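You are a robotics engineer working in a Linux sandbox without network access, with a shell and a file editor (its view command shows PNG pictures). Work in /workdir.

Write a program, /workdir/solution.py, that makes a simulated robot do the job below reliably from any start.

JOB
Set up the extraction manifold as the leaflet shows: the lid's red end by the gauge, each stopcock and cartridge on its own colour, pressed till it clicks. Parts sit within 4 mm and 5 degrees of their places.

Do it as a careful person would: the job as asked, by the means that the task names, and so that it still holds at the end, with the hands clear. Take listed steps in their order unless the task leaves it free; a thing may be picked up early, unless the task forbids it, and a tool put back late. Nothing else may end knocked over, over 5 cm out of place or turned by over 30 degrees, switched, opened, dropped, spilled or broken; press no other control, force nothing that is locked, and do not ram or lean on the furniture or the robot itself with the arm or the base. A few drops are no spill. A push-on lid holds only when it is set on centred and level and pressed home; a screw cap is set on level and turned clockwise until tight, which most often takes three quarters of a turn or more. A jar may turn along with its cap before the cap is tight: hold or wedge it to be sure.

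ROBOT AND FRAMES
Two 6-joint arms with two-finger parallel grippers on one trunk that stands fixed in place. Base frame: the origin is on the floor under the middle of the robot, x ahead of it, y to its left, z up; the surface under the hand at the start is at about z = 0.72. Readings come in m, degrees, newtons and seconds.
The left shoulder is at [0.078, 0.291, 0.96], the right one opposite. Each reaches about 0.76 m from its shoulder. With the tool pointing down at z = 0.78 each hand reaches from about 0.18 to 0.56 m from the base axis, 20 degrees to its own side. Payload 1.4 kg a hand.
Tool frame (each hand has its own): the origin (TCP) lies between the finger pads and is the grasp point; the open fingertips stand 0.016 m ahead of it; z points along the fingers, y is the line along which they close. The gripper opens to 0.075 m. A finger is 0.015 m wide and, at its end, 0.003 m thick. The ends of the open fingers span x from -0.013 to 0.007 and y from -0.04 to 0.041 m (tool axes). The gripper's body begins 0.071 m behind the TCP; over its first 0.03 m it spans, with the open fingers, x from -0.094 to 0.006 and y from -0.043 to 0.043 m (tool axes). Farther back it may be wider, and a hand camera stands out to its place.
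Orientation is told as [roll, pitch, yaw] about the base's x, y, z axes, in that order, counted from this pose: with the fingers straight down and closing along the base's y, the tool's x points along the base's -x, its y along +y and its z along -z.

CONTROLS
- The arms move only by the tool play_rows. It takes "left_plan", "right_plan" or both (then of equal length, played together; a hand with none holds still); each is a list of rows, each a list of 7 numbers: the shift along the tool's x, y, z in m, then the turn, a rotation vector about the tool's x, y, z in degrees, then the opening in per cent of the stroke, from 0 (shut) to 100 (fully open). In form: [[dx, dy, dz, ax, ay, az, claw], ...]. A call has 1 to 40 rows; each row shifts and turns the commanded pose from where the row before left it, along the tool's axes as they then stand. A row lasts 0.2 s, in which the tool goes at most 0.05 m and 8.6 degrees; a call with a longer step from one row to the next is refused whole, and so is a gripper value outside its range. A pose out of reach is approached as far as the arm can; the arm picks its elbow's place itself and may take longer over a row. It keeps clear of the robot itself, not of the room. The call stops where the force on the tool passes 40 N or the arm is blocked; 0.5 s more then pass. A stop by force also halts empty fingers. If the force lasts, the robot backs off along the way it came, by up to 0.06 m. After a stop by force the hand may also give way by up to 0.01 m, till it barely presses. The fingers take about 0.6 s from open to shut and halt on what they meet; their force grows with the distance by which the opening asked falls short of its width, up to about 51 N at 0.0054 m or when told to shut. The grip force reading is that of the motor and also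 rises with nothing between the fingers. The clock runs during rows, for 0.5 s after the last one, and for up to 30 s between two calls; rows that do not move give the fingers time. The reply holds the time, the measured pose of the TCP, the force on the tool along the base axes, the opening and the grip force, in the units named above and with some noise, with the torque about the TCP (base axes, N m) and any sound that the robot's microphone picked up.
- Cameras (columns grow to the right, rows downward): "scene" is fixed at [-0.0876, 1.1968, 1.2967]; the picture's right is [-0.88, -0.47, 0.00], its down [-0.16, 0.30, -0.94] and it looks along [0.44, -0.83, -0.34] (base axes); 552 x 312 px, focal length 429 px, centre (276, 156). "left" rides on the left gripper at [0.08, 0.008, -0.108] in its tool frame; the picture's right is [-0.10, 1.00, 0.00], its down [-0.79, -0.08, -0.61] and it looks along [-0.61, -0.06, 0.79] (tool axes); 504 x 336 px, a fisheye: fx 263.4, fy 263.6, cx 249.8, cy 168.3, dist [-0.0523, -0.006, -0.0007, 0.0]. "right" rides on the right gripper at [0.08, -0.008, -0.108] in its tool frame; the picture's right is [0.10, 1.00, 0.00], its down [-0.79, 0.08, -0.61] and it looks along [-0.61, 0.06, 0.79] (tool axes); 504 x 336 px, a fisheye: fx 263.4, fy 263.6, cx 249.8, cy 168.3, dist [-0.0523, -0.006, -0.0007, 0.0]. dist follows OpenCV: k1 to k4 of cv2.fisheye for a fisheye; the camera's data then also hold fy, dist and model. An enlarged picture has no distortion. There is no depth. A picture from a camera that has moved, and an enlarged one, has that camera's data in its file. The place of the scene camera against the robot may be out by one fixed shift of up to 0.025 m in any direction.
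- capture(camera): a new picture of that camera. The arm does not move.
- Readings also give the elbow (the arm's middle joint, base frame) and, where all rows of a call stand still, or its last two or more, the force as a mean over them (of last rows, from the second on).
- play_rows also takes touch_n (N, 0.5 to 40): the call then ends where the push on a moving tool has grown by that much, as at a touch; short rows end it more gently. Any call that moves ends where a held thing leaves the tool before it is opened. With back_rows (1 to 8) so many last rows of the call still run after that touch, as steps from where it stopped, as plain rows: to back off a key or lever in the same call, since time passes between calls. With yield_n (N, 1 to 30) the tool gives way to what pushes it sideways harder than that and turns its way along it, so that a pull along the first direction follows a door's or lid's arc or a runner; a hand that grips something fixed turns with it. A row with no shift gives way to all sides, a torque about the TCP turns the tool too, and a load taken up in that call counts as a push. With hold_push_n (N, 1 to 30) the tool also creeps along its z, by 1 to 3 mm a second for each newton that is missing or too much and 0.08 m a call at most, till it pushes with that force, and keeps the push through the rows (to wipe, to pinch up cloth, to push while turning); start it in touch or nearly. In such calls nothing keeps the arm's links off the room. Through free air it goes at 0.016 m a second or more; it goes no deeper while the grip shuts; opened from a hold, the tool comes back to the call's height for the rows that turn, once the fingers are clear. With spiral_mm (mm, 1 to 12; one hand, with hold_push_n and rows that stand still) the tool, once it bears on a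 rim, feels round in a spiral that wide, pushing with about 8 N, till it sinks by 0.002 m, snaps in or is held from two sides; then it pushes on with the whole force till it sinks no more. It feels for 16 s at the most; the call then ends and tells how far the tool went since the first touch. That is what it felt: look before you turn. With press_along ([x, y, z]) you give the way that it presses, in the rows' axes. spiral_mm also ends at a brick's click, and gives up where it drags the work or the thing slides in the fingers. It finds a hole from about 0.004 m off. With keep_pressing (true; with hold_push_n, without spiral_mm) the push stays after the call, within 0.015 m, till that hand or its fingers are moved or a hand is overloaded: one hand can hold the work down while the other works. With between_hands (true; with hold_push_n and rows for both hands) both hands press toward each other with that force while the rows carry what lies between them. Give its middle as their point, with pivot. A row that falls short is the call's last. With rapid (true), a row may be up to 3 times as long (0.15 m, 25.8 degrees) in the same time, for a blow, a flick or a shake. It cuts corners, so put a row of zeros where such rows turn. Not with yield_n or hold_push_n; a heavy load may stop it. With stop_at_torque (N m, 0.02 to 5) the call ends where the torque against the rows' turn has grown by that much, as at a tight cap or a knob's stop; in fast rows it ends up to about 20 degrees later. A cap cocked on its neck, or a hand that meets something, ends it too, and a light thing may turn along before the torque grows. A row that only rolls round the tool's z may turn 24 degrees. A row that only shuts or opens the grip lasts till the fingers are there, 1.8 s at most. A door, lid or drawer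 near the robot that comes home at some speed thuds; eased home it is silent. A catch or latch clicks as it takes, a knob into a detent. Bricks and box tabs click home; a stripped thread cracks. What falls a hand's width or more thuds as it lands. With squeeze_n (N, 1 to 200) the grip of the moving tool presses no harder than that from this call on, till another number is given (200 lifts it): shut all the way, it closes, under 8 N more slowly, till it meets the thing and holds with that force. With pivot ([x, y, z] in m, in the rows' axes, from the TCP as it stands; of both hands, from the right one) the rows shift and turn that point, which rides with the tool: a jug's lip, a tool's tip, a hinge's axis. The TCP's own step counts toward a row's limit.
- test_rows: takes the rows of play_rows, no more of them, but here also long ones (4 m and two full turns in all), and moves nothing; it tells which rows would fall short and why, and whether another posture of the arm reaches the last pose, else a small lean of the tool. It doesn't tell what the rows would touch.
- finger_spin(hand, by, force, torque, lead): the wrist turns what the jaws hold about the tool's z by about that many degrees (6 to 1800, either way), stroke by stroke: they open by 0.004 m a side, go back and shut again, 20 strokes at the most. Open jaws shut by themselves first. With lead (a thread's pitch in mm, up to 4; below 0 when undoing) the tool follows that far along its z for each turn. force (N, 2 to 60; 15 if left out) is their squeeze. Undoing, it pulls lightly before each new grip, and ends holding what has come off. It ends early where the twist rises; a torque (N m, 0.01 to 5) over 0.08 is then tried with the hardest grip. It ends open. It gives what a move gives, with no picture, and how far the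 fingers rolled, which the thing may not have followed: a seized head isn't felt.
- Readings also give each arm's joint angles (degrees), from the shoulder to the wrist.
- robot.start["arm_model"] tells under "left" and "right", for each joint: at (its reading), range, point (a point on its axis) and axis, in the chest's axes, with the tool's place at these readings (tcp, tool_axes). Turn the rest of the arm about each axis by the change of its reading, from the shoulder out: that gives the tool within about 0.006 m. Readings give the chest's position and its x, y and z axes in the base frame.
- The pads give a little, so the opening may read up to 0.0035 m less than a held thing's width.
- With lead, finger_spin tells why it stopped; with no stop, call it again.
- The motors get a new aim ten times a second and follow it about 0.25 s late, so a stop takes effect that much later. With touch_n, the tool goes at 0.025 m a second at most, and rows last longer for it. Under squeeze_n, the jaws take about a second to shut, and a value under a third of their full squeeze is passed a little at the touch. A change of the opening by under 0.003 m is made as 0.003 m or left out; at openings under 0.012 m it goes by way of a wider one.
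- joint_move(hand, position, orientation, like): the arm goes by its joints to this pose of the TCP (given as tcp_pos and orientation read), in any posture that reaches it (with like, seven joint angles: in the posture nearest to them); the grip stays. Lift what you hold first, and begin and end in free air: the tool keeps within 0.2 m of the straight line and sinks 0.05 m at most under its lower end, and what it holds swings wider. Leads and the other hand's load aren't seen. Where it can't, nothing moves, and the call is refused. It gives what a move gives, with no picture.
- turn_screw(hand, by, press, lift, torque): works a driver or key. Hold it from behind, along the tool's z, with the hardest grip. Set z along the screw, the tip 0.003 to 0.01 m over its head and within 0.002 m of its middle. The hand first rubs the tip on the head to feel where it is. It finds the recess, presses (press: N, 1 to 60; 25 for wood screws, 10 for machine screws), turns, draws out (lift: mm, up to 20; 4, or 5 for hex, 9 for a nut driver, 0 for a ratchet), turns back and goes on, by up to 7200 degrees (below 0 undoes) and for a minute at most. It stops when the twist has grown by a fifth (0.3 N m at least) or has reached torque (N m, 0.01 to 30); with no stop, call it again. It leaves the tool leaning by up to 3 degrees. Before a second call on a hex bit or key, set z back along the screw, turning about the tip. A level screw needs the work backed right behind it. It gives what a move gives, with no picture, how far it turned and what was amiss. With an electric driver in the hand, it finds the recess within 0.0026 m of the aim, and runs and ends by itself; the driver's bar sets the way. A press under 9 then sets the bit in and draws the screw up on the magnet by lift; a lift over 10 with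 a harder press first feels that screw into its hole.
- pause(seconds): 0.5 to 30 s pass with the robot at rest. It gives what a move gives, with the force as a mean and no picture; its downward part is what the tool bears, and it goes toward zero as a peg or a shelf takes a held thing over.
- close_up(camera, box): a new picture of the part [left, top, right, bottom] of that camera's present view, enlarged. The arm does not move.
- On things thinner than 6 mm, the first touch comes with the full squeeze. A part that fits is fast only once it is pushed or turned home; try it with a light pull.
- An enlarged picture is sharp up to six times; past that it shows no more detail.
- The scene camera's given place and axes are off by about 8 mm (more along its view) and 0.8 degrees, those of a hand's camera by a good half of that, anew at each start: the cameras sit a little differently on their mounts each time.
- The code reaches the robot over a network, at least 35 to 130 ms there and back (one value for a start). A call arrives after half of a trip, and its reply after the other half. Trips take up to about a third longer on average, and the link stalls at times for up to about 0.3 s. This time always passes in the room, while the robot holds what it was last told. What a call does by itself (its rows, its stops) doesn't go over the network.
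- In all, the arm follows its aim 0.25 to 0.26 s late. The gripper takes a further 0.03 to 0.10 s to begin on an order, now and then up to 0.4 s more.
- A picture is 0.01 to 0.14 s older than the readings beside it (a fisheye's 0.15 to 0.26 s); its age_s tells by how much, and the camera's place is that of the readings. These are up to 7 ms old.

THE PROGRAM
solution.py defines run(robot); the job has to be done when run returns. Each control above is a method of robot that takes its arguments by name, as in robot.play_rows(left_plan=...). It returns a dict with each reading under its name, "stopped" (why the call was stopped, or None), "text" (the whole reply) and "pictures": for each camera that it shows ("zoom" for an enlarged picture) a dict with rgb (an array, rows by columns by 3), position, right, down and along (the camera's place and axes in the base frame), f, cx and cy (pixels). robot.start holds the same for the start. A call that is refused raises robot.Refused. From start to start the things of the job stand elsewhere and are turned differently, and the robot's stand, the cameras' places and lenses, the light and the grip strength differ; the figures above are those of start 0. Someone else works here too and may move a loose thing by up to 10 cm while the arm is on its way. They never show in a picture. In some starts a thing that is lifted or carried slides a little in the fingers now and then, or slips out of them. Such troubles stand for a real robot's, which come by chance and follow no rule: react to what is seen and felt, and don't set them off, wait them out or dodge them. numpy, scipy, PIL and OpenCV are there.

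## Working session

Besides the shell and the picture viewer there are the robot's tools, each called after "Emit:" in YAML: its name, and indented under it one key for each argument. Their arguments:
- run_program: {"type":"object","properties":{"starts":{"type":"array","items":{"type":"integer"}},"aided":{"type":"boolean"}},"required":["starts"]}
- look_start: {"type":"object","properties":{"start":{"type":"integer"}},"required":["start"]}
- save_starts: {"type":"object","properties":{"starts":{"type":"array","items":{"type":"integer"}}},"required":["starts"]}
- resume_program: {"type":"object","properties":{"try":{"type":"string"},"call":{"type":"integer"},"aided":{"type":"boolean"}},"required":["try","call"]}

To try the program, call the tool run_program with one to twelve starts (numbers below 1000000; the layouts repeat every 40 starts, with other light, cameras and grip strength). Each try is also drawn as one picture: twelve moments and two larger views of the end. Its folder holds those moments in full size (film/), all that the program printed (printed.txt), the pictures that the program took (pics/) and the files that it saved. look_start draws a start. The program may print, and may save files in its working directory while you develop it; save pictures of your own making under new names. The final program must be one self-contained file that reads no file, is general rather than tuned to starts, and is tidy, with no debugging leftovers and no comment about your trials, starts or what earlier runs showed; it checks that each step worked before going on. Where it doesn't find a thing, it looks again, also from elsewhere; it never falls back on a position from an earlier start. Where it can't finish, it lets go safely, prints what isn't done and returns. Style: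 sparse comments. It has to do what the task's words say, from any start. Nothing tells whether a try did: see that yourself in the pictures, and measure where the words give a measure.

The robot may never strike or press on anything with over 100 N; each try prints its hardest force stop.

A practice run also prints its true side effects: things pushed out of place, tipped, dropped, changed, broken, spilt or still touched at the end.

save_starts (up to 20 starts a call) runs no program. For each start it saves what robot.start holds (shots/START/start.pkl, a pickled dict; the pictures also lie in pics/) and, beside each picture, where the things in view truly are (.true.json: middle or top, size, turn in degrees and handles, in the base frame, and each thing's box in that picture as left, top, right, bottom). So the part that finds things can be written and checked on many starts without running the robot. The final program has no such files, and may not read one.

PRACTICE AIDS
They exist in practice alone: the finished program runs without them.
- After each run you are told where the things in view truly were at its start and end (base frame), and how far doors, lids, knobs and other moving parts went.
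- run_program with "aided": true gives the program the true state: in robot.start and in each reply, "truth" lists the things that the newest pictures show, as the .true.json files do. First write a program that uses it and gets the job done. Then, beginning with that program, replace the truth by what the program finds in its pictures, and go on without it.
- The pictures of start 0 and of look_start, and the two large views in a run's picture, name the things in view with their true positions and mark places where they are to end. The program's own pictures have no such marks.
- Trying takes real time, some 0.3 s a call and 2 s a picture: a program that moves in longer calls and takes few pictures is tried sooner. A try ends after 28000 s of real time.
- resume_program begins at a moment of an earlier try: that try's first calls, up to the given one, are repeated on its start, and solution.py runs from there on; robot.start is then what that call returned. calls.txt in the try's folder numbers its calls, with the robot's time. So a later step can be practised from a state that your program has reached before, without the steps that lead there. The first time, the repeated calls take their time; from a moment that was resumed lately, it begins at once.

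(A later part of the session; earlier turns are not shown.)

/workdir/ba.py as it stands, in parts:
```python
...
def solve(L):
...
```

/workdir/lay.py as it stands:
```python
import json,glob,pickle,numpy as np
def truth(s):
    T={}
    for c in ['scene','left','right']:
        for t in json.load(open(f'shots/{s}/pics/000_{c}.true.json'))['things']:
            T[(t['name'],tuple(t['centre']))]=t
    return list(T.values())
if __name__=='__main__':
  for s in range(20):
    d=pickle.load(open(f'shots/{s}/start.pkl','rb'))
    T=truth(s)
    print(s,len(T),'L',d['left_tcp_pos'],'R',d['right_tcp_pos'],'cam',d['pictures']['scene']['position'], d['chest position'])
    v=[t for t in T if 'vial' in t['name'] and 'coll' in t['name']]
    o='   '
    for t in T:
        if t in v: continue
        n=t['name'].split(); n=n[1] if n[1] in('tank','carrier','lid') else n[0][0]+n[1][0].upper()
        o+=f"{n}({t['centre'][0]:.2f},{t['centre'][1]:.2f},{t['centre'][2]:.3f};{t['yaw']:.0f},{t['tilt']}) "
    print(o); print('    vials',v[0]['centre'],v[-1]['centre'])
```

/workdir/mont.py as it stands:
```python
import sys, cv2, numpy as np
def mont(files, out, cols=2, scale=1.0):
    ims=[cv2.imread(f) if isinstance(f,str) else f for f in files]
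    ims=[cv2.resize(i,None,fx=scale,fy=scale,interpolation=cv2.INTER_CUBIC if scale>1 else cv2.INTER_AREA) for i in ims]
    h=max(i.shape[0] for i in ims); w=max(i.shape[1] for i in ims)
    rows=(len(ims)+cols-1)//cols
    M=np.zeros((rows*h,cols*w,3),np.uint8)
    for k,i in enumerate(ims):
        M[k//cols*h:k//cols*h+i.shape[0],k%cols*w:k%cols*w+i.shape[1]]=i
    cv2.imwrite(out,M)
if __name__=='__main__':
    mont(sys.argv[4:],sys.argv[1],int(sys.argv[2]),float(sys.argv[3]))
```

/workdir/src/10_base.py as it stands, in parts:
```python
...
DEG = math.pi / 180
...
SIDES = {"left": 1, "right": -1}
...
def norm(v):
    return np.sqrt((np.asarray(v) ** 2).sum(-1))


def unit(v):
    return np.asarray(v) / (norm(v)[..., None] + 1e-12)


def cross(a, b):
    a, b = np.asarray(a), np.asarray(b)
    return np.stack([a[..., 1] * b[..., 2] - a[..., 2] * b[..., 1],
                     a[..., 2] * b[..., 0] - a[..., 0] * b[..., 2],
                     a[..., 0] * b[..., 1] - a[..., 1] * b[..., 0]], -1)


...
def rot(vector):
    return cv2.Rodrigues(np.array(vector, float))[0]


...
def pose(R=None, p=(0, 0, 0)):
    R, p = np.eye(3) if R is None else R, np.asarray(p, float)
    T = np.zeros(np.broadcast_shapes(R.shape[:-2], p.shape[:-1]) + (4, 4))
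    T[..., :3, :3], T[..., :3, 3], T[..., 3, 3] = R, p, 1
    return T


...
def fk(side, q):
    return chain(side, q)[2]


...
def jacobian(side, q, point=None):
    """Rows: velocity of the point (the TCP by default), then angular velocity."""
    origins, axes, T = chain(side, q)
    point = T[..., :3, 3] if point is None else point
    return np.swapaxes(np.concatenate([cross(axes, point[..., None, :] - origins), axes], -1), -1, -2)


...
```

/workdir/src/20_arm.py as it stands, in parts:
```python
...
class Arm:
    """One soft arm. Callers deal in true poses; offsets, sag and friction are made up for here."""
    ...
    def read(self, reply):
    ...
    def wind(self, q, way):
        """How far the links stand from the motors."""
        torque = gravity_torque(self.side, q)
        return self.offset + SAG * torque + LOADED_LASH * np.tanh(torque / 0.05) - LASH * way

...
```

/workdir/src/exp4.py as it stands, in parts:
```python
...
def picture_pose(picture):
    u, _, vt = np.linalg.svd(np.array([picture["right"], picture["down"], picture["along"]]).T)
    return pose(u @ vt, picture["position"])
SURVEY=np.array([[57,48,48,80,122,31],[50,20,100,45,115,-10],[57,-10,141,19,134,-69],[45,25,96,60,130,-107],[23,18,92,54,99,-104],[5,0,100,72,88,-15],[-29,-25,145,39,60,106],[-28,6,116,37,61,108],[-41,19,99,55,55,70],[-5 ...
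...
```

```bash
cd /workdir && cat > src/30_view.py <<'E'
# ---------------------------------------------------------------- the cameras

def picture_pose(picture):
    u, _, vt = np.linalg.svd(np.array([picture["right"], picture["down"], picture["along"]]).T)
    return pose(u @ vt, picture["position"])


class Lens:
    def __init__(self, picture):
        self.f = np.array([picture["f"], picture.get("fy", picture["f"])])
        self.centre = np.array([picture["cx"], picture["cy"]]) - 0.5
        self.dist = picture["dist"] if picture.get("model") == "fisheye" else None
        self.size = np.array(picture["rgb"].shape[1::-1])

    def _stretch(self, angle):
        a = angle * angle
        return 1 + a * (self.dist[0] + a * (self.dist[1] + a * (self.dist[2] + a * self.dist[3])))

    def project(self, X):
        if self.dist is None:
            return self.centre + self.f * X[..., :2] / np.maximum(X[..., 2:], 1e-6)
        r = norm(X[..., :2]) + 1e-12
        angle = np.minimum(np.arctan2(r, X[..., 2]), 1.6)
        return self.centre + self.f * X[..., :2] * (angle * self._stretch(angle) / r)[..., None]

    def rays(self, pixels):
        xy = (np.asarray(pixels) - self.centre) / self.f
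        if self.dist is None:
            return unit(np.concatenate([xy, np.ones_like(xy[..., :1])], -1))
        angle = r = norm(xy)[..., None] + 1e-12
        for _ in range(8):
            angle = r / self._stretch(angle)
        return np.concatenate([xy * np.sin(angle) / r, np.cos(angle)], -1)


class View:
    """A picture with the place it was taken from."""

    def __init__(self, picture, arm):
        self.rgb, self.lens, self.arm = picture["rgb"], Lens(picture), arm
        self.motor, self.way, self.gap = arm.motor, arm.way, arm.gap
        self.place()

    def place(self, nudge=0.0):
        self.q = self.motor + self.arm.wind(self.motor, self.way) + nudge
        self.tool = fk(self.arm.side, self.q)
        self.pose = self.tool @ self.arm.mount
        self.eye = self.pose[:3, 3]

    def project(self, points):
        return self.lens.project((np.asarray(points) - self.eye) @ self.pose[:3, :3])

    def rays(self, pixels):
        return self.lens.rays(pixels) @ self.pose[:3, :3].T


def hand_mask(views):
    """Where the hand's own camera sees past the open gripper."""
    bright = np.sort([v.rgb.max(2) for v in views], 0)[-3]
    return cv2.erode((bright > 0.55 * np.median(bright[:100])).astype(np.uint8), np.ones((5, 5)))


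def features(view, mask):
    grey = cv2.cvtColor(view.rgb, cv2.COLOR_RGB2GRAY)
    keys, marks = cv2.SIFT_create(900, 3, 0.02, 10, 1.3, cv2.CV_32F, True).detectAndCompute(grey, mask)
    if marks is None:
        return np.zeros((0, 3)), np.zeros((0, 128), np.float32)
    return view.lens.rays([k.pt for k in keys]), np.sqrt(marks / (marks.sum(1, keepdims=True) + 1e-6))


def match_features(views, found):
    """Likely pairs: the two views, the two rays in their cameras, and the features' numbers."""
    pairs = []
    world = [rays @ v.pose[:3, :3].T for v, (rays, _) in zip(views, found)]
    for i in range(len(views)):
        for j in range(i):
            base = views[j].eye - views[i].eye
            if min(len(world[i]), len(world[j])) < 10 or norm(base) < 0.02:
                continue
            alike = found[i][1] @ found[j][1].T
            a, b = np.arange(len(alike)), alike.argmax(1)
            best, mutual = alike[a, b], alike.argmax(0)[b] == a
            alike[a, b] = 0
            distinct = 1 - best < 0.68 * (1 - alike.max(1))
            U, V = world[i], world[j][b]
            meet = (abs(cross(U, V) @ unit(base)) < 0.2) & ((U - V) @ unit(base) > -0.05)
            a = a[mutual & distinct & meet]
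            if len(a) >= 8:
                pairs.append((i, j, a, b[a]))
    return pairs


def calibrate(views, masks):
    """Fits joint offsets and camera mounts so that the rays of matched features meet."""
    found = [features(v, masks[v.arm]) for v in views]
    pairs = match_features(views, found)
    arms = list(masks)
    mounts = [arm.mount for arm in arms]
    spread = np.concatenate([[0.9 * DEG] * 6 + [0.003] * 3 + [0.5 * DEG] * 3] * 2 + [[0.1 * DEG] * 6] * len(views))
    x = np.zeros(len(spread))
    for scale in np.r_[np.geomspace(0.06, 0.0015, 14), [0.0015] * 4, 0]:
        moves = np.zeros((len(views), 6, len(x)))
        for k, arm in enumerate(arms):
            arm.offset = x[12 * k:12 * k + 6].copy()
            arm.mount = mounts[k] @ pose(rot(x[12 * k + 9:12 * k + 12]), x[12 * k + 6:12 * k + 9])
        for i, v in enumerate(views):
            own, k = slice(24 + 6 * i, 30 + 6 * i), 12 * arms.index(v.arm)
            v.place(x[own])
            moves[i, :, own] = moves[i, :, k:k + 6] = jacobian(v.arm.side, v.q, v.eye)
            moves[i, :3, k + 6:k + 9] = moves[i, 3:, k + 9:k + 12] = v.pose[:3, :3]
        if not scale:
            break
        H, g = np.diag(spread ** -2.0), x / spread ** 2
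        for i, j, a, b in pairs:
            U, V = found[i][0][a] @ views[i].pose[:3, :3].T, found[j][0][b] @ views[j].pose[:3, :3].T
            t, n = views[j].eye - views[i].eye, cross(U, V)
            across = 2 * t - U * (U @ t)[:, None] - V * (V @ t)[:, None]
            size = np.sqrt(across @ t + 1e-6)[:, None]
            miss = (n @ t)[:, None] / size
            by_t = n - miss * across / size
            J = np.hstack([-by_t, cross(U, cross(V, t)), by_t, cross(V, cross(t, U))]) / size
            weight = (scale ** 2 / (scale ** 2 + miss ** 2)) ** 2 / (4 * scale * 0.0015)
            M = np.vstack([moves[i], moves[j]])
            H += M.T @ (J.T @ (J * weight)) @ M
            g += M.T @ (J.T @ (miss * weight))[:, 0]
        x -= np.linalg.solve(H, g)
    return found, pairs, x
E
cat > dev.py <<'E'
import sys,glob,pickle,types,time,json
import numpy as np
np.set_printoptions(precision=3,suppress=True,linewidth=200)
def load(files=None):
    src=''.join(open(f).read()+'\n\n' for f in files or sorted(glob.glob('/workdir/src/[0-9]*.py')))
    open('/tmp/sol_dev.py','w').write(src)
    sys.path.insert(0,'/tmp'); import sol_dev; return sol_dev
S=load(); globals().update({k:v for k,v in vars(S).items() if not k.startswith('__')})
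from mont import mont
def survey(s,run='009'):
    log,start=pickle.load(open(f'/workdir/runs/{run}_start{s}/survey.pkl','rb'))
    robot=types.SimpleNamespace(start=start)
    A={sd:Arm(robot,sd) for sd in SIDES}
    V=[View(start['pictures'][sd],A[sd]) for sd in SIDES]
    for l in log:
        a=A[l['side']]; a.motor,a.way,a.gap=l['motor'],l['way'],l['gap']; V.append(View(l['pic'],a))
    return A,V
def show(ims,name,cols=2,scale=1.0): mont([np.ascontiguousarray(i[...,::-1]) if i.ndim==3 else cv2.cvtColor(i,cv2.COLOR_GRAY2BGR) for i in ims],f'/workdir/v/{name}.png',cols,scale)
E
cat > t10.py <<'E'
from dev import *
L=pickle.load(open('runs/005_start0/log.pkl','rb'))
for l in L[:12]:
    F=Lens(l['pic']); g=cv2.cvtColor(l['pic']['rgb'],cv2.COLOR_RGB2GRAY).astype(np.float32)
    for z in l['zooms']:
        Z=Lens(z); h=cv2.cvtColor(z['rgb'],cv2.COLOR_RGB2GRAY).astype(np.float32)
        uv=np.stack(np.meshgrid(np.arange(Z.size[0]),np.arange(Z.size[1])),-1)
        m=F.project(Z.rays(uv)).astype(np.float32)
        w=cv2.remap(g,m,None,cv2.INTER_CUBIC); k=Z.f[0]/F.f[0]
        h=cv2.GaussianBlur(h,(0,0),k*0.7)
        c,M=cv2.findTransformECC(w,h,np.eye(2,3,dtype=np.float32),cv2.MOTION_TRANSLATION,(3,50,1e-6),None,3)
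        print(Z.size,Z.f,Z.centre,round(c,3),M[:,2]/k, z.get('age_s'))
E
python t10.py
```

```text
[504 504] [1230.9 1230.9] [194.4 815.8] 0.942 [0.462 0.87 ] 0.222
[504 504] [1439.7 1439.7] [274.  614.5] 0.973 [0.351 1.041] 0.196
[504 504] [333.4 333.4] [248.3 364. ] 0.342 [0.307 0.862] 0.203
[504 504] [1379.7 1379.7] [138.5 668.7] 0.966 [0.34  0.419] 0.214
[504 504] [1433.3 1433.3] [345.9 603.5] 0.976 [ 0.519 -0.165] 0.221
[504 504] [333.4 333.4] [250.8 354.5] 0.492 [ 0.395 -0.856] 0.228
[504 504] [1285.4 1285.4] [278.7 783. ] 0.972 [-0.158 -0.379] 0.204
[504 504] [1406. 1406.] [250.2 665.9] 0.978 [-0.129 -0.2  ] 0.201
[504 504] [333.3 333.3] [260.9 367.9] 0.382 [ 0.224 -0.231] 0.211
[504 504] [1412.2 1412.2] [113.6 617.6] 0.965 [ 0.263 -0.135] 0.217
[504 504] [1352.5 1352.5] [401.3 686. ] 0.967 [ 0.255 -0.263] 0.214
[504 504] [333.4 333.4] [253.2 358.5] 0.562 [ 0.012 -0.4  ] 0.211
[504 504] [850.1 850.1] [200.8 637.8] 0.972 [0.355 0.149] 0.208
[504 504] [333.4 333.4] [255.9 362.7] 0.466 [0.611 0.092] 0.205
[504 504] [975.5 975.5] [176.5 504.4] 0.986 [ 0.31  -0.059] 0.227
[504 504] [333.4 333.4] [255.9 354.1] 0.639 [ 0.271 -0.043] 0.224
[504 504] [897. 897.] [174.7 593.4] 0.982 [ 0.441 -0.042] 0.207
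[504 504] [333.3 333.3] [260.9 367.2] 0.535 [0.377 0.222] 0.204
[504 504] [976.4 976.4] [228.5 519.2] 0.982 [-0.052  0.029] 0.196
[504 504] [333.4 333.4] [250.8 361.4] 0.619 [ 0.002 -0.176] 0.226
[504 504] [912.3 912.3] [271.9 594.9] 0.955 [-0.008 -0.074] 0.208
[504 504] [951.2 951.2] [250.6 558.8] 0.967 [ 0.107 -1.198] 0.218
[504 504] [939.1 939.1] [276.5 565. ] 0.969 [ 0.514 -0.453] 0.198
[504 504] [368.5 368.5] [258.5 386.5] 0.408 [-0.556 -1.017] 0.2
```

```bash
cd /workdir && cat > t11.py <<'E'
from dev import *
for s in range(12):
    A,V=survey(s); t0=time.process_time()
    masks={a:hand_mask([v for v in V if v.arm is a]) for a in A.values()}
    found,pairs,x=calibrate(V,masks)
    E=[];Z=[]
    for i,j,a,b in pairs:
        U,W=found[i][0][a]@V[i].pose[:3,:3].T,found[j][0][b]@V[j].pose[:3,:3].T; t=V[j].eye-V[i].eye
        e=cross(U,W)@t/np.sqrt(norm(cross(t,U))**2+norm(cross(t,W))**2); E+=list(e)
        c=(U*W).sum(1); r=(U@t-c*(W@t))/(1-c*c); P=V[i].eye+U*r[:,None]
        Z+=list(P[(abs(e)<.002)&(c<.95)&(r<.6)])
    E=np.abs(E)*263; Z=np.array(Z); z=Z[abs(Z[:,2]-.72)<.004,2]
    print(s,round(time.process_time()-t0,1),len(pairs),len(E),(E<1).sum(),np.median(E[E<1]).round(2),'table',len(z),np.median(z).round(4),'nudge',(x[24:].reshape(-1,6).std(0)/DEG).round(2))
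    for k in (0,12): print('    ',(x[k:k+6]/DEG).round(2),(x[k+6:k+9]*1e3).round(1),(x[k+9:k+12]/DEG).round(2))
    if s==0: show([m*255 for m in masks.values()],'m')
E
python t11.py
```

```text
0 3.3 185 5625 3243 0.17 table 40 0.722 nudge [0.07 0.03 0.03 0.02 0.05 0.06]
     [-0.39  0.27 -0.1   0.63 -0.61  2.15] [-0.3  0.2 -0.3] [ 0.23  0.41 -0.5 ]
     [ 0.36 -0.   -0.09 -0.13  0.45  0.84] [1.4 0.2 4.9] [ 0.09 -0.6  -0.25]
1 2.9 182 7150 4542 0.19 table 31 0.7213 nudge [0.13 0.04 0.06 0.05 0.06 0.12]
     [ 0.9  -0.75 -0.14 -2.82 -1.13 -2.21] [ 7.4 -0.5 -5. ] [0.18 0.02 0.31]
     [-0.44 -0.4  -0.27 -0.92  1.3  -0.47] [ 0.5 -2.5 -2.5] [-0.34 -0.08 -0.27]
2 2.8 188 6652 4240 0.16 table 22 0.7221 nudge [0.1  0.03 0.03 0.03 0.04 0.08]
     [ 0.65 -0.35  0.14 -1.25  1.28  1.51] [-4.7  1.5  3.5] [-0.5   0.34  0.03]
     [ 0.08 -0.11 -0.18 -0.54  0.5   1.58] [2.7 4.4 3.3] [ 0.12 -0.6  -0.06]
3 2.7 178 6064 3760 0.16 table 40 0.7224 nudge [0.05 0.03 0.04 0.03 0.05 0.04]
     [ 1.01  0.64 -0.91 -3.29 -0.71 -0.84] [-2.1  2.   6. ] [-0.22 -0.16  0.39]
     [-1.89  0.    0.05 -0.96 -0.83  4.  ] [ 7.  -1.  -2.1] [-0.17 -0.53  0.62]
4 2.7 182 6441 3960 0.17 table 46 0.7215 nudge [0.08 0.03 0.03 0.03 0.04 0.08]
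     [-0.3  -0.02  0.52  0.53 -0.82 -2.23] [3.5 0.5 3.1] [ 0.23 -0.46  0.25]
     [-0.12  0.34 -0.51  1.29 -0.82  1.26] [ 0.5 -1.7  1.8] [-0.32 -0.41  0.13]
5 2.7 185 6315 3597 0.18 table 23 0.7207 nudge [0.05 0.03 0.03 0.03 0.06 0.04]
     [-1.74  0.02 -0.42  0.88  0.31 -0.18] [ 0.8  5.8 -1.1] [-0.08 -0.36 -0.27]
     [ 1.22 -0.43 -0.36 -3.04 -2.16 -1.31] [ 1.1 -3.7  0.6] [ 0.15  0.45 -0.24]
6 2.7 186 6455 3682 0.2 table 101 0.7212 nudge [0.1  0.05 0.05 0.04 0.06 0.09]
     [ 0.61  0.6   0.39  0.45  0.57 -2.72] [ 4.1 -0.4  3.2] [-0.35 -0.53  0.34]
     [0.58 0.27 0.04 1.26 1.94 0.53] [1.6 2.7 3.8] [-0.06 -0.34 -0.19]
7 2.6 177 5123 2800 0.19 table 37 0.7211 nudge [0.08 0.04 0.04 0.03 0.06 0.06]
     [-0.64 -0.06  1.09  2.79  3.21  1.4 ] [-3.8 -0.4  1.8] [-0.12  0.17 -0.13]
     [ 1.5   0.02 -0.31  0.47 -0.48  0.23] [ 2.8  2.1 -2.1] [ 0.55  0.14 -0.01]
8 2.5 187 7613 4964 0.18 table 45 0.7216 nudge [0.09 0.05 0.06 0.04 0.06 0.08]
     [ 0.8  -0.11  0.49  0.76  0.63  1.33] [-1.9  2.6 -1.8] [-0.21  0.13 -0.27]
     [-0.58 -0.29  0.59  1.85 -0.54 -3.12] [-4.1 -4.7 -3.3] [-0.47  0.55 -0.46]
9 2.8 174 6247 3706 0.18 table 30 0.7207 nudge [0.05 0.02 0.03 0.03 0.05 0.04]
     [-2.3   0.04  0.91  2.72 -2.89  0.66] [ 2.  -1.2  2.8] [-0.12 -0.16 -0.53]
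     [ 1.66 -0.19  0.16 -0.45  0.85  1.17] [0.1 2.8 4.2] [-0.21 -0.38  0.14]
10 2.6 173 5475 2801 0.23 table 34 0.7206 nudge [0.1  0.07 0.08 0.06 0.08 0.09]
     [ 1.25 -0.12  1.83  0.74  1.55 -3.52] [6.8 3.2 4.2] [ 0.1  -0.51  0.48]
     [ 0.06  0.39  0.22  2.04 -0.03 -2.43] [-2.9 -3.3 -3.3] [-0.3   0.43 -0.38]
11 2.5 181 6341 3758 0.18 table 32 0.7202 nudge [0.08 0.03 0.04 0.04 0.04 0.06]
     [-0.43  0.13 -0.4  -0.96 -0.39 -0.02] [ 2.  -1.7  1.7] [0.12 0.43 0.18]
     [ 0.29 -0.35 -0.21 -1.75 -0.46  0.89] [ 1.8 -1.   1.3] [ 0.26 -0.33 -0.05]
```

```bash
cd /workdir && cat > t12.py <<'E'
from dev import *
L=pickle.load(open('runs/005_start0/log.pkl','rb'))
Z=[z['rgb'] for l in L[:4] for z in l['zooms'][:2]]
show(Z,'z',4,0.8)
Z=[l['zooms'][0]['rgb'] for l in L[4:14]]+[L[5]['zooms'][1]['rgb'],L[4]['zooms'][1]['rgb']]
show(Z,'z2',4,0.8)
L=pickle.load(open('runs/005_start3/log.pkl','rb'))
Z=[l['zooms'][0]['rgb'] for l in L[:10]]+[L[8]['zooms'][1]['rgb'],L[7]['zooms'][1]['rgb']]
show(Z,'z3',4,0.8)
E
python t12.py
```

```text
(no output)
```

View /workdir/v/z.png

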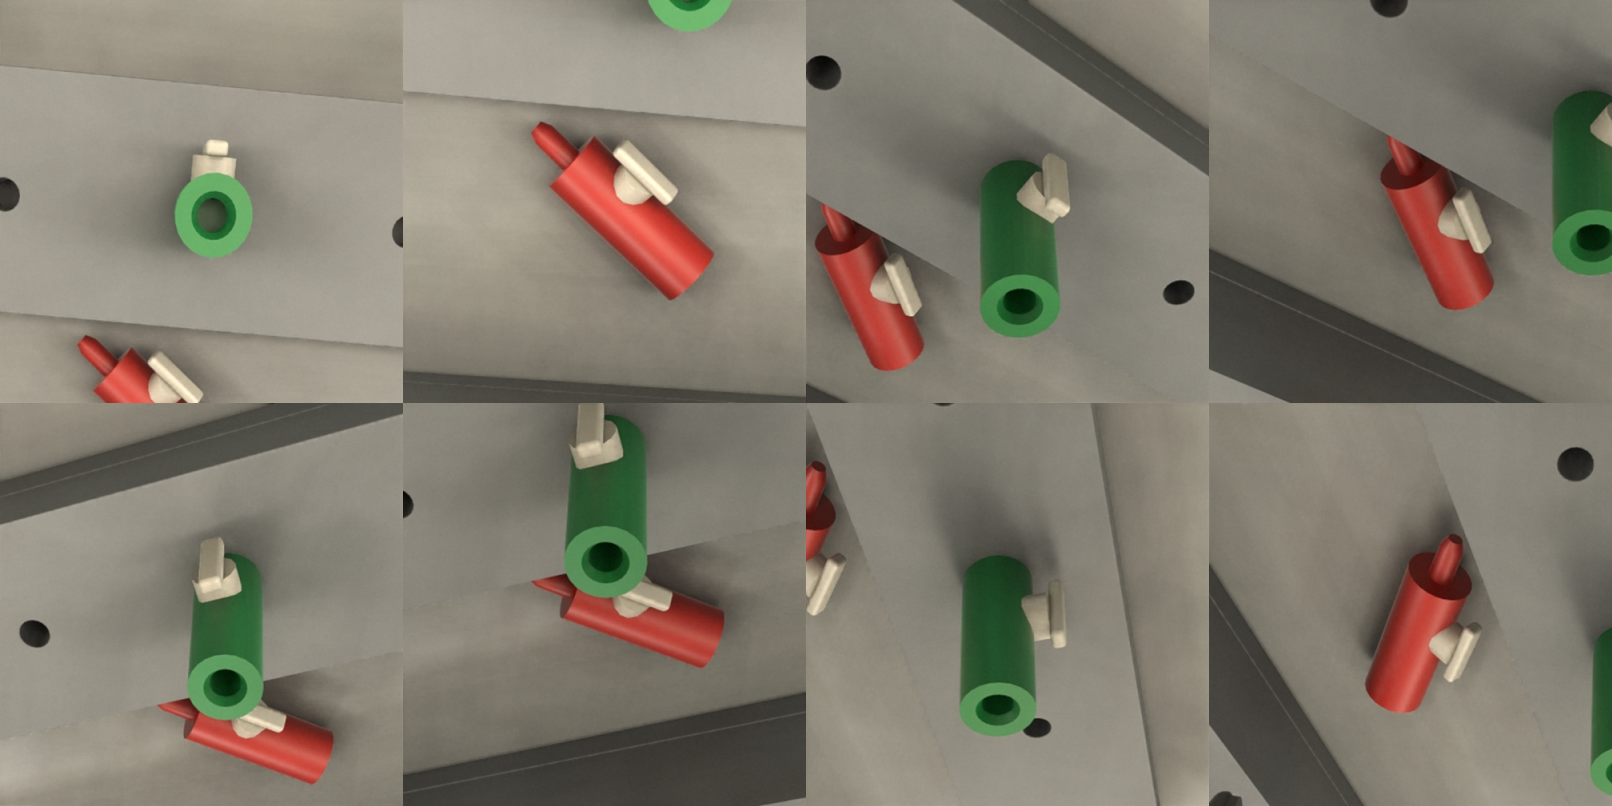

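View /workdir/v/z2.png

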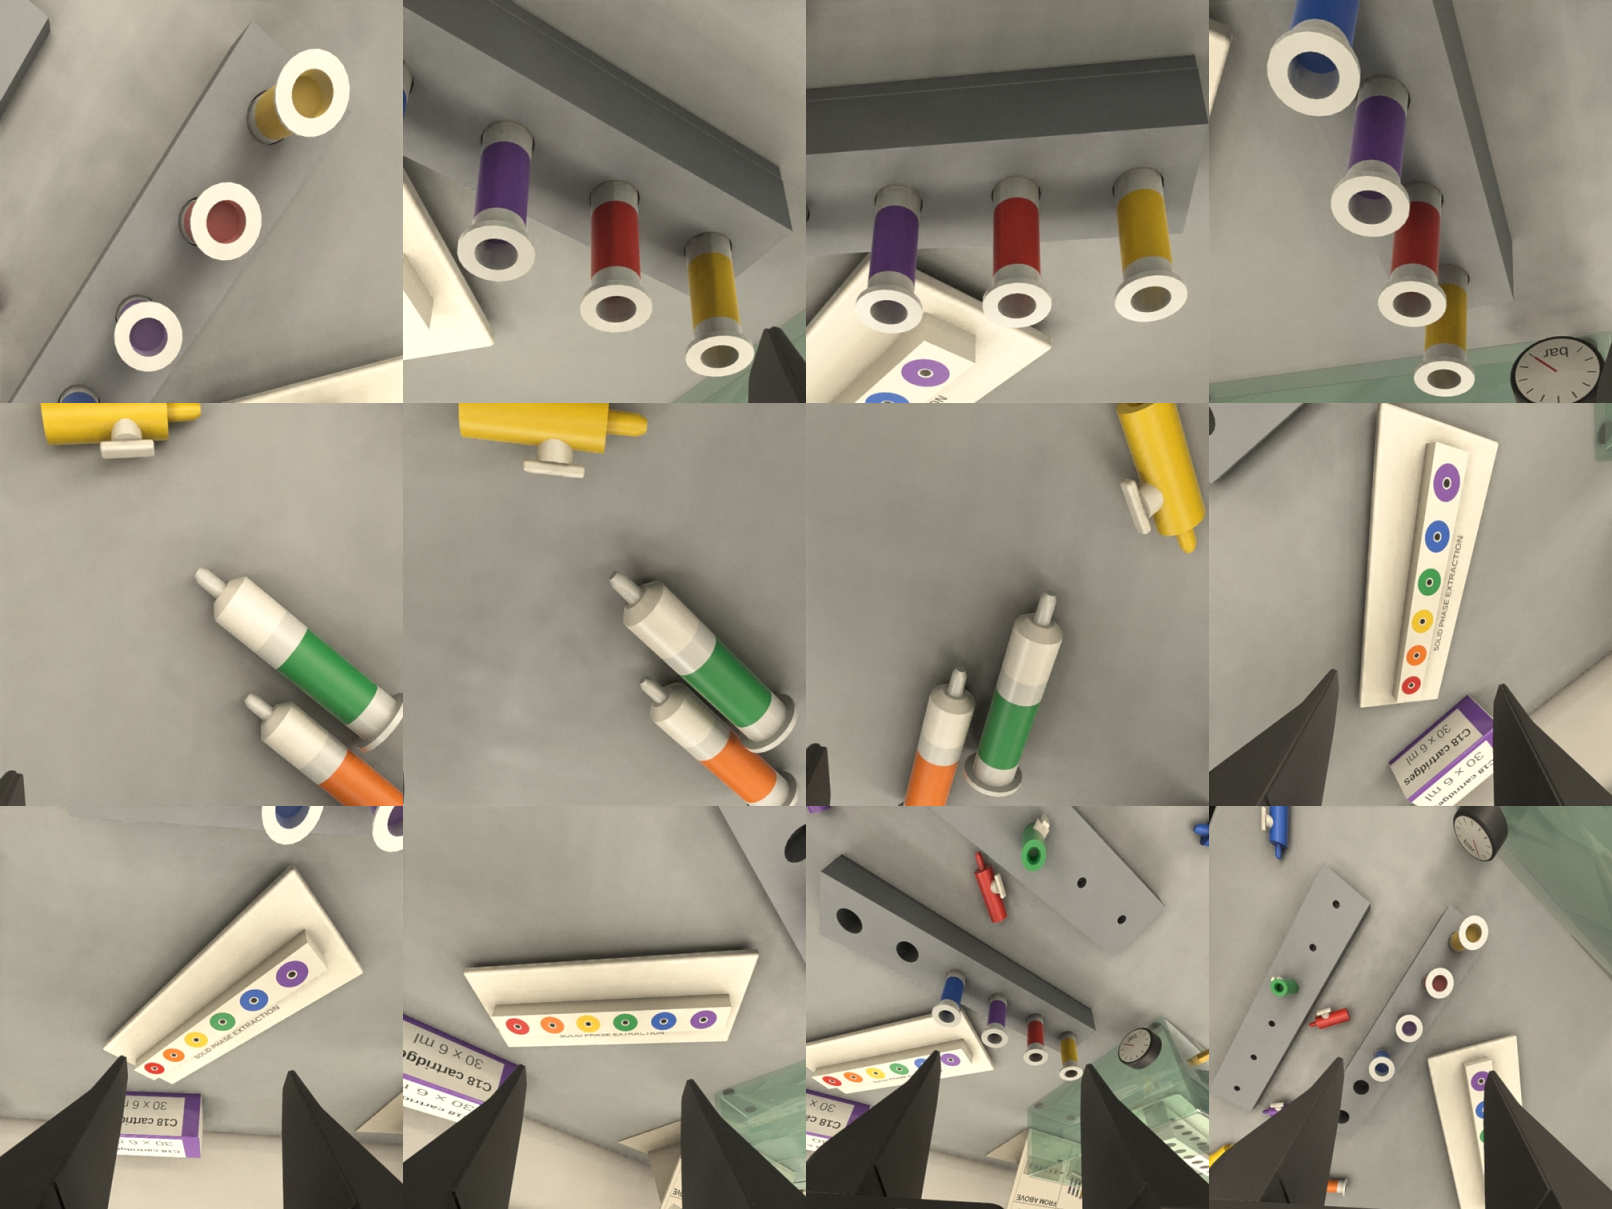

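View /workdir/v/z3.png

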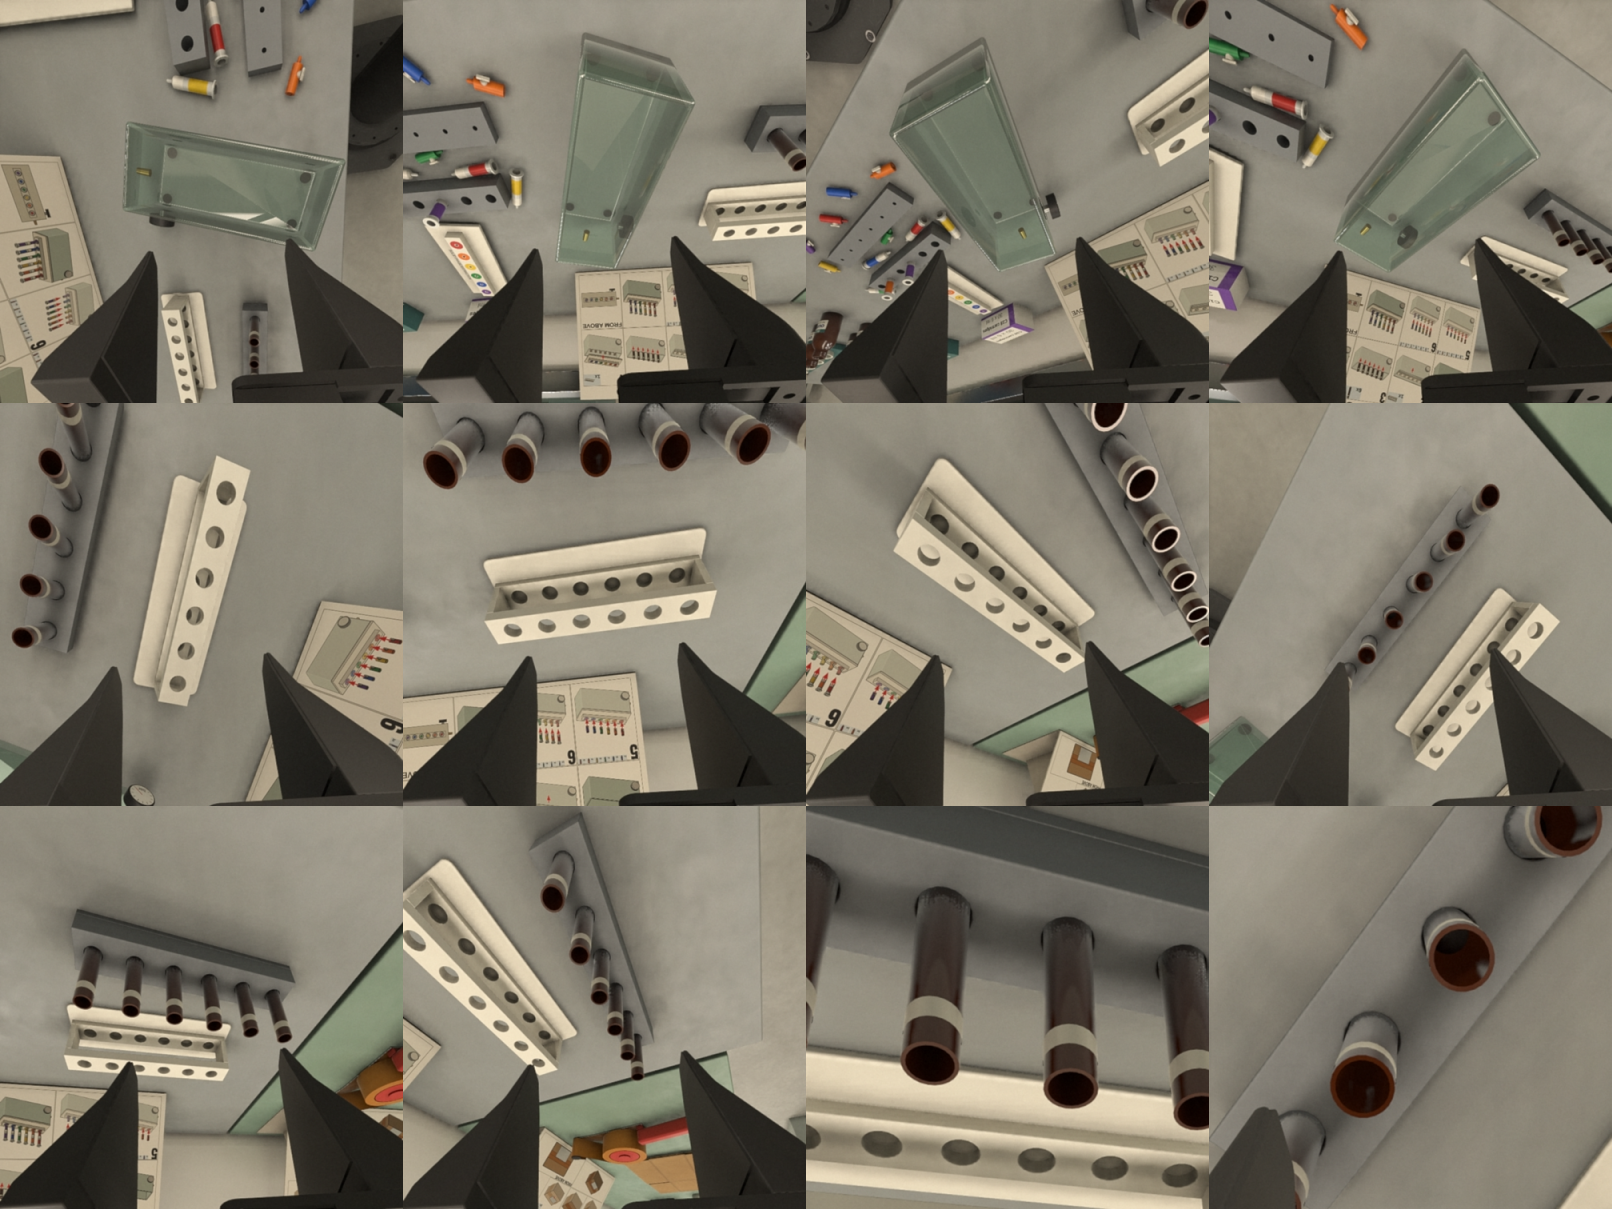

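```bash
cd /workdir && sed -i 's/\[\[0.9 \* DEG\] \* 6 + \[0.003\] \* 3 + \[0.5 \* DEG\] \* 3\] \* 2 + \[\[0.1 \* DEG\] \* 6\] \* len(views))/[OFFSET_SPREAD, [0.0035] * 3, [0.4 * DEG] * 3] * 2 + [WOBBLE] * len(views))/' src/30_view.py && sed -i '2a OFFSET_SPREAD = np.array([1.2, 0.5, 0.7, 1.8, 1.6, 2.2]) * DEG\nWOBBLE = np.array([0.1, 0.06, 0.06, 0.08, 0.08, 0.12]) * DEG\n\n' src/30_view.py && cat >> dev.py <<'E'
def calibrated(s,run='009'):
    A,V=survey(s,run)
    masks={a:hand_mask([v for v in V if v.arm is a]) for a in A.values()}
    calibrate(V,masks); return A,V,masks
E
cat > t13.py <<'E'
from dev import *
out=[]
for s in range(12):
    A,V,masks=calibrated(s)
    X,Y=np.meshgrid(np.arange(.85,.2,-.002),np.arange(.75,-.65,-.002),indexing='ij'); P=np.stack([X,Y,0*X+.73],-1)
    st=[]
    for v in V:
        m=v.project(P).astype(np.float32); ok=(cv2.remap(masks[v.arm],m,None,cv2.INTER_NEAREST)>0)&(norm(P-v.eye)<.6)
        im=cv2.remap(v.rgb,m,None,cv2.INTER_LINEAR).astype(np.float32); im[~ok]=np.nan; st.append(im)
    st=np.sort(np.array(st),0); n=(~np.isnan(st[...,0])).sum(0)
    med=np.take_along_axis(st,(n//2)[None,...,None],0)[0]
    out.append(np.nan_to_num(med).astype(np.uint8))
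out.append(np.clip(n*20,0,255).astype(np.uint8))
show(out,'o',3,0.8)
E
python t13.py
```

```text
(no output)
```

View /workdir/v/o.png

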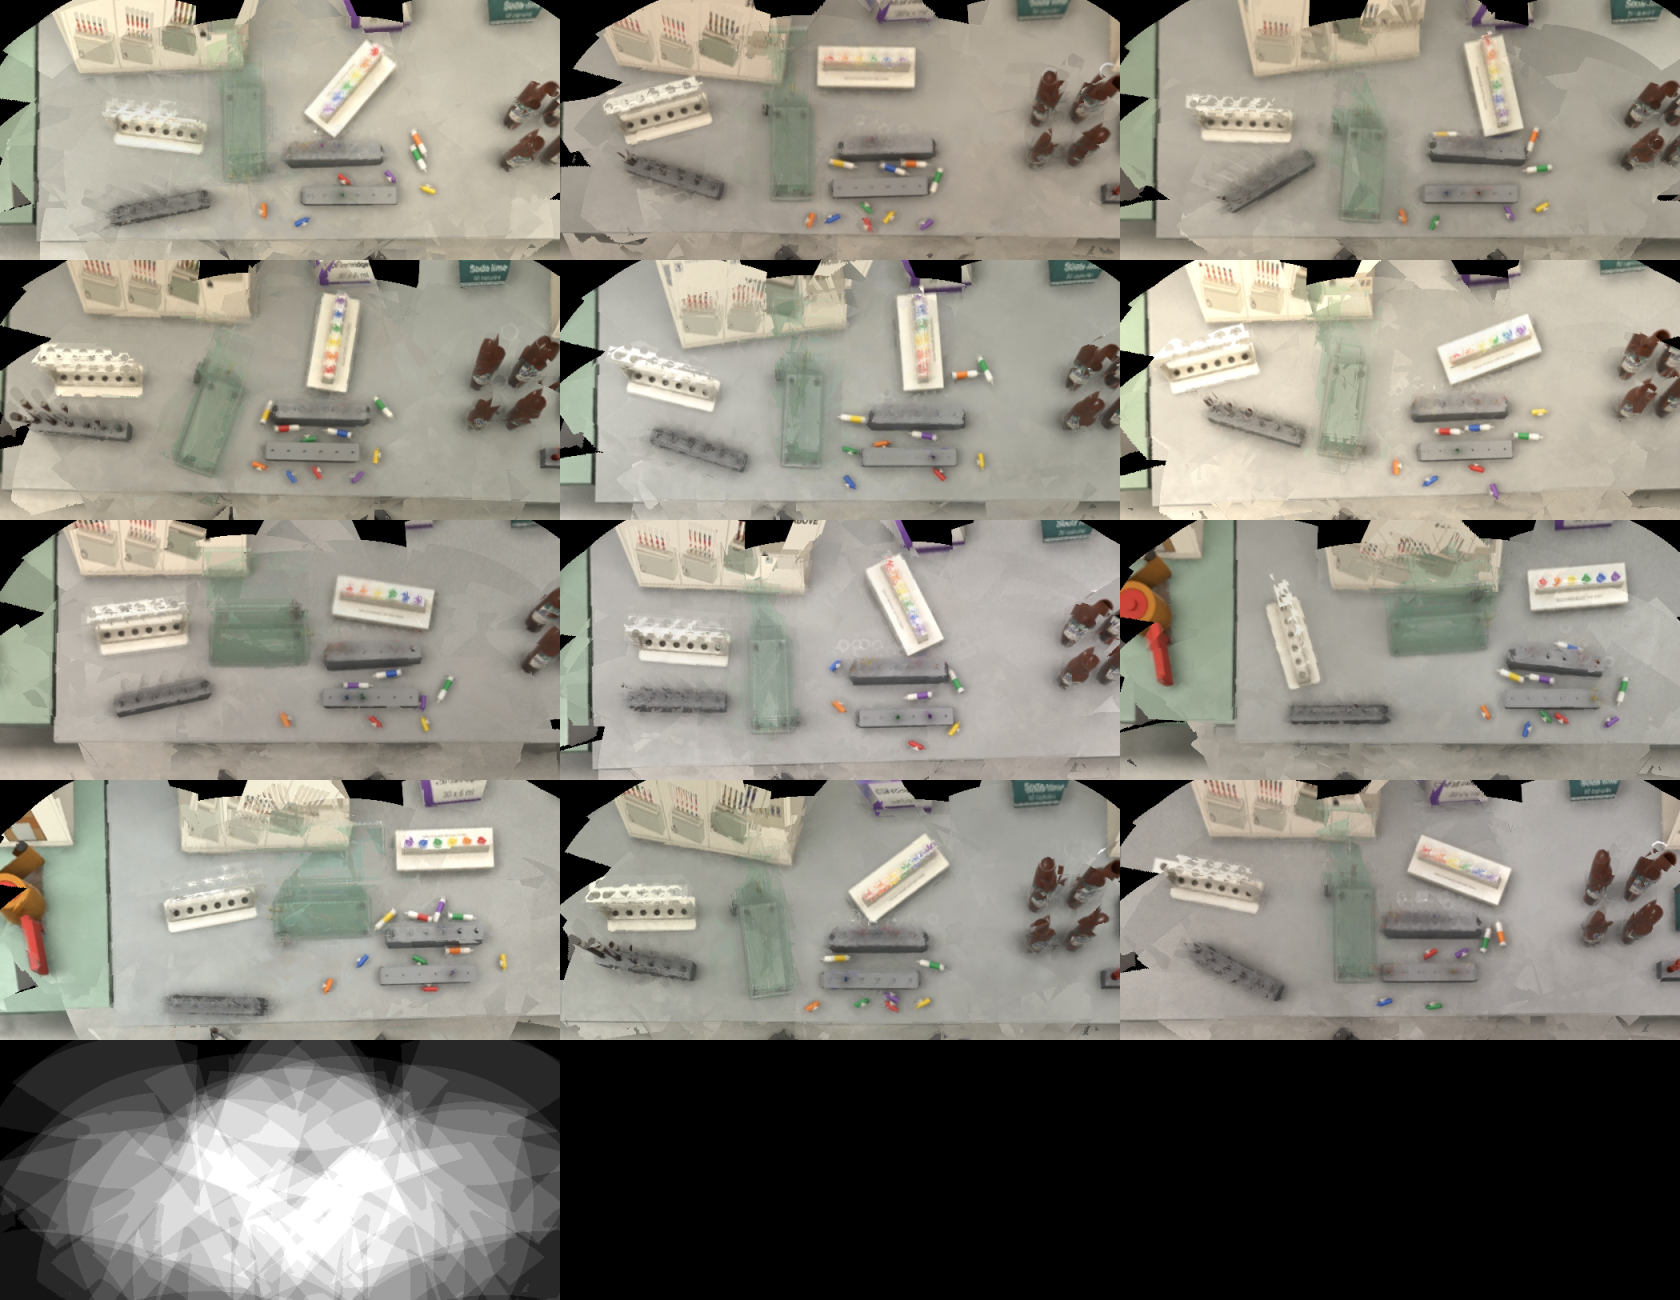

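```bash
cd /workdir && cat > t14.py <<'E'
from dev import *
import lay
np.set_printoptions(precision=2)
H={}
for s in range(12):
    A,V,masks=calibrated(s); T=lay.truth(s)
    X,Y=np.meshgrid(np.arange(.3,.7,.01),np.arange(-.4,.5,.01)); P=np.stack([X,Y,0*X+.72],-1).reshape(-1,3)
    G={}
    for v in V:
        m=v.project(P)[None].astype(np.float32); ok=cv2.remap(masks[v.arm],m,None,cv2.INTER_NEAREST)[0]>0
        c=cv2.remap(v.rgb,m,None,cv2.INTER_LINEAR)[0][ok]; v.grey=np.median(c,0); G.setdefault(v.arm.side,[]).append(v.grey)
    for sd,g in G.items():
        g=np.array(g); print(s,sd,g.mean(0).round(),'lum',g.mean(1).min().round(),g.mean(1).max().round(),'cast sd',(g/g.mean(1)[:,None]).std(0).round(3),end=' | ')
    print()
    for t in T:
        if 'stopcock' in t['name']:
            for v in V:
                if norm(v.eye-t['centre'])>.4: continue
                u=v.project(np.array(t['centre'])); x,y=np.round(u).astype(int)
                if 4<x<499 and 4<y<331 and masks[v.arm][y,x]:
                    c=v.rgb[y-3:y+4,x-3:x+4].reshape(-1,3)/v.grey; c=c[np.argsort(-np.ptp(c,axis=1))[8]]
                    hsv=cv2.cvtColor(c[None,None].astype(np.float32),cv2.COLOR_RGB2HSV)[0,0]
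                    if hsv[1]>.3: H.setdefault(t['name'],[]).append([(hsv[0]+30)%360-30,hsv[1],hsv[2]])
for k,h in H.items(): print(k,len(h),np.percentile(h,[2,10,50,90,98],axis=0).T.round(2).tolist())
L=pickle.load(open('runs/005_start0/log.pkl','rb'))
for l in L[:10]:
    F=Lens(l['pic']); z=l['zooms'][0]; Z=Lens(z)
    uv=np.stack(np.meshgrid(np.arange(504),np.arange(504)),-1); w=cv2.remap(l['pic']['rgb'],F.project(Z.rays(uv)).astype(np.float32),None,cv2.INTER_LINEAR)
    print(np.median(w.reshape(-1,3),0),np.median(z['rgb'].reshape(-1,3),0),end='; ')
E
python t14.py
```

```text
0 left [170. 168. 154.] lum 152.0 196.0 cast sd [0.01 0.   0.  ] | 0 right [193. 187. 168.] lum 160.0 203.0 cast sd [0.01 0.01 0.  ] | 
1 left [154. 147. 136.] lum 138.0 155.0 cast sd [0.   0.   0.01] | 1 right [169. 161. 145.] lum 148.0 185.0 cast sd [0.01 0.01 0.  ] | 
2 left [160. 155. 140.] lum 133.0 165.0 cast sd [0.01 0.01 0.  ] | 2 right [156. 153. 137.] lum 134.0 170.0 cast sd [0.01 0.01 0.01] | 
3 left [161. 156. 141.] lum 136.0 162.0 cast sd [0.   0.01 0.  ] | 3 right [163. 163. 149.] lum 130.0 177.0 cast sd [0.   0.01 0.01] | 
4 left [173. 172. 164.] lum 149.0 184.0 cast sd [0.01 0.   0.  ] | 4 right [162. 162. 150.] lum 149.0 167.0 cast sd [0.01 0.01 0.  ] | 
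5 left [211. 202. 182.] lum 177.0 211.0 cast sd [0. 0. 0.] | 5 right [188. 182. 165.] lum 146.0 194.0 cast sd [0.01 0.01 0.  ] | 
6 left [165. 160. 149.] lum 140.0 179.0 cast sd [0.01 0.01 0.01] | 6 right [151. 147. 139.] lum 135.0 156.0 cast sd [0.   0.01 0.01] | 
7 left [170. 168. 162.] lum 154.0 179.0 cast sd [0.01 0.01 0.  ] | 7 right [180. 176. 171.] lum 161.0 191.0 cast sd [0.01 0.01 0.  ] | 
8 left [163. 160. 151.] lum 150.0 172.0 cast sd [0. 0. 0.] | 8 right [158. 157. 150.] lum 136.0 178.0 cast sd [0.   0.01 0.01] | 
9 left [185. 189. 182.] lum 159.0 206.0 cast sd [0.   0.01 0.  ] | 9 right [166. 166. 156.] lum 139.0 184.0 cast sd [0.01 0.01 0.01] | 
10 left [150. 153. 142.] lum 133.0 169.0 cast sd [0.01 0.01 0.  ] | 10 right [163. 164. 157.] lum 140.0 176.0 cast sd [0.01 0.01 0.  ] | 
11 left [148. 143. 136.] lum 128.0 163.0 cast sd [0.   0.01 0.  ] | 11 right [164. 161. 156.] lum 145.0 174.0 cast sd [0.01 0.01 0.  ] | 
red stopcock 51 [[-0.48, 0.62, 2.07, 270.16, 272.27], [0.41, 0.49, 0.59, 0.67, 0.73], [0.68, 0.8, 1.13, 1.31, 1.35]]
orange stopcock 40 [[18.55, 19.37, 21.41, 23.79, 25.0], [0.46, 0.6, 0.67, 0.75, 0.81], [0.72, 0.86, 1.38, 1.46, 1.54]]
yellow stopcock 40 [[41.75, 44.55, 46.96, 48.58, 48.81], [0.44, 0.59, 0.67, 0.72, 0.81], [0.65, 0.89, 1.34, 1.52, 1.57]]
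green stopcock 41 [[131.35, 133.23, 135.41, 136.43, 137.18], [0.31, 0.39, 0.44, 0.57, 0.6], [0.48, 0.58, 0.9, 0.99, 1.05]]
blue stopcock 44 [[222.17, 222.8, 223.71, 225.73, 226.1], [0.34, 0.5, 0.6, 0.64, 0.69], [0.65, 0.67, 1.13, 1.31, 1.41]]
purple stopcock 48 [[267.15, 268.01, 270.53, 272.85, 277.47], [0.31, 0.35, 0.42, 0.47, 0.51], [0.47, 0.61, 1.0, 1.1, 1.14]]
[163. 157. 143.] [160. 155. 141.]; [133. 128. 116.] [130. 126. 115.]; [136. 130. 118.] [142. 136. 123.]; [141. 137. 124.] [137. 132. 120.]; [174. 168. 153.] [163. 157. 143.]; [138. 134. 122.] [132. 128. 117.]; [149. 144. 130.] [126. 121. 109.]; [154. 149. 134.] [143. 138. 123.]; [220. 211. 190.] [177. 170. 153.]; [183. 176. 158.] [156. 151. 135.]; 
```

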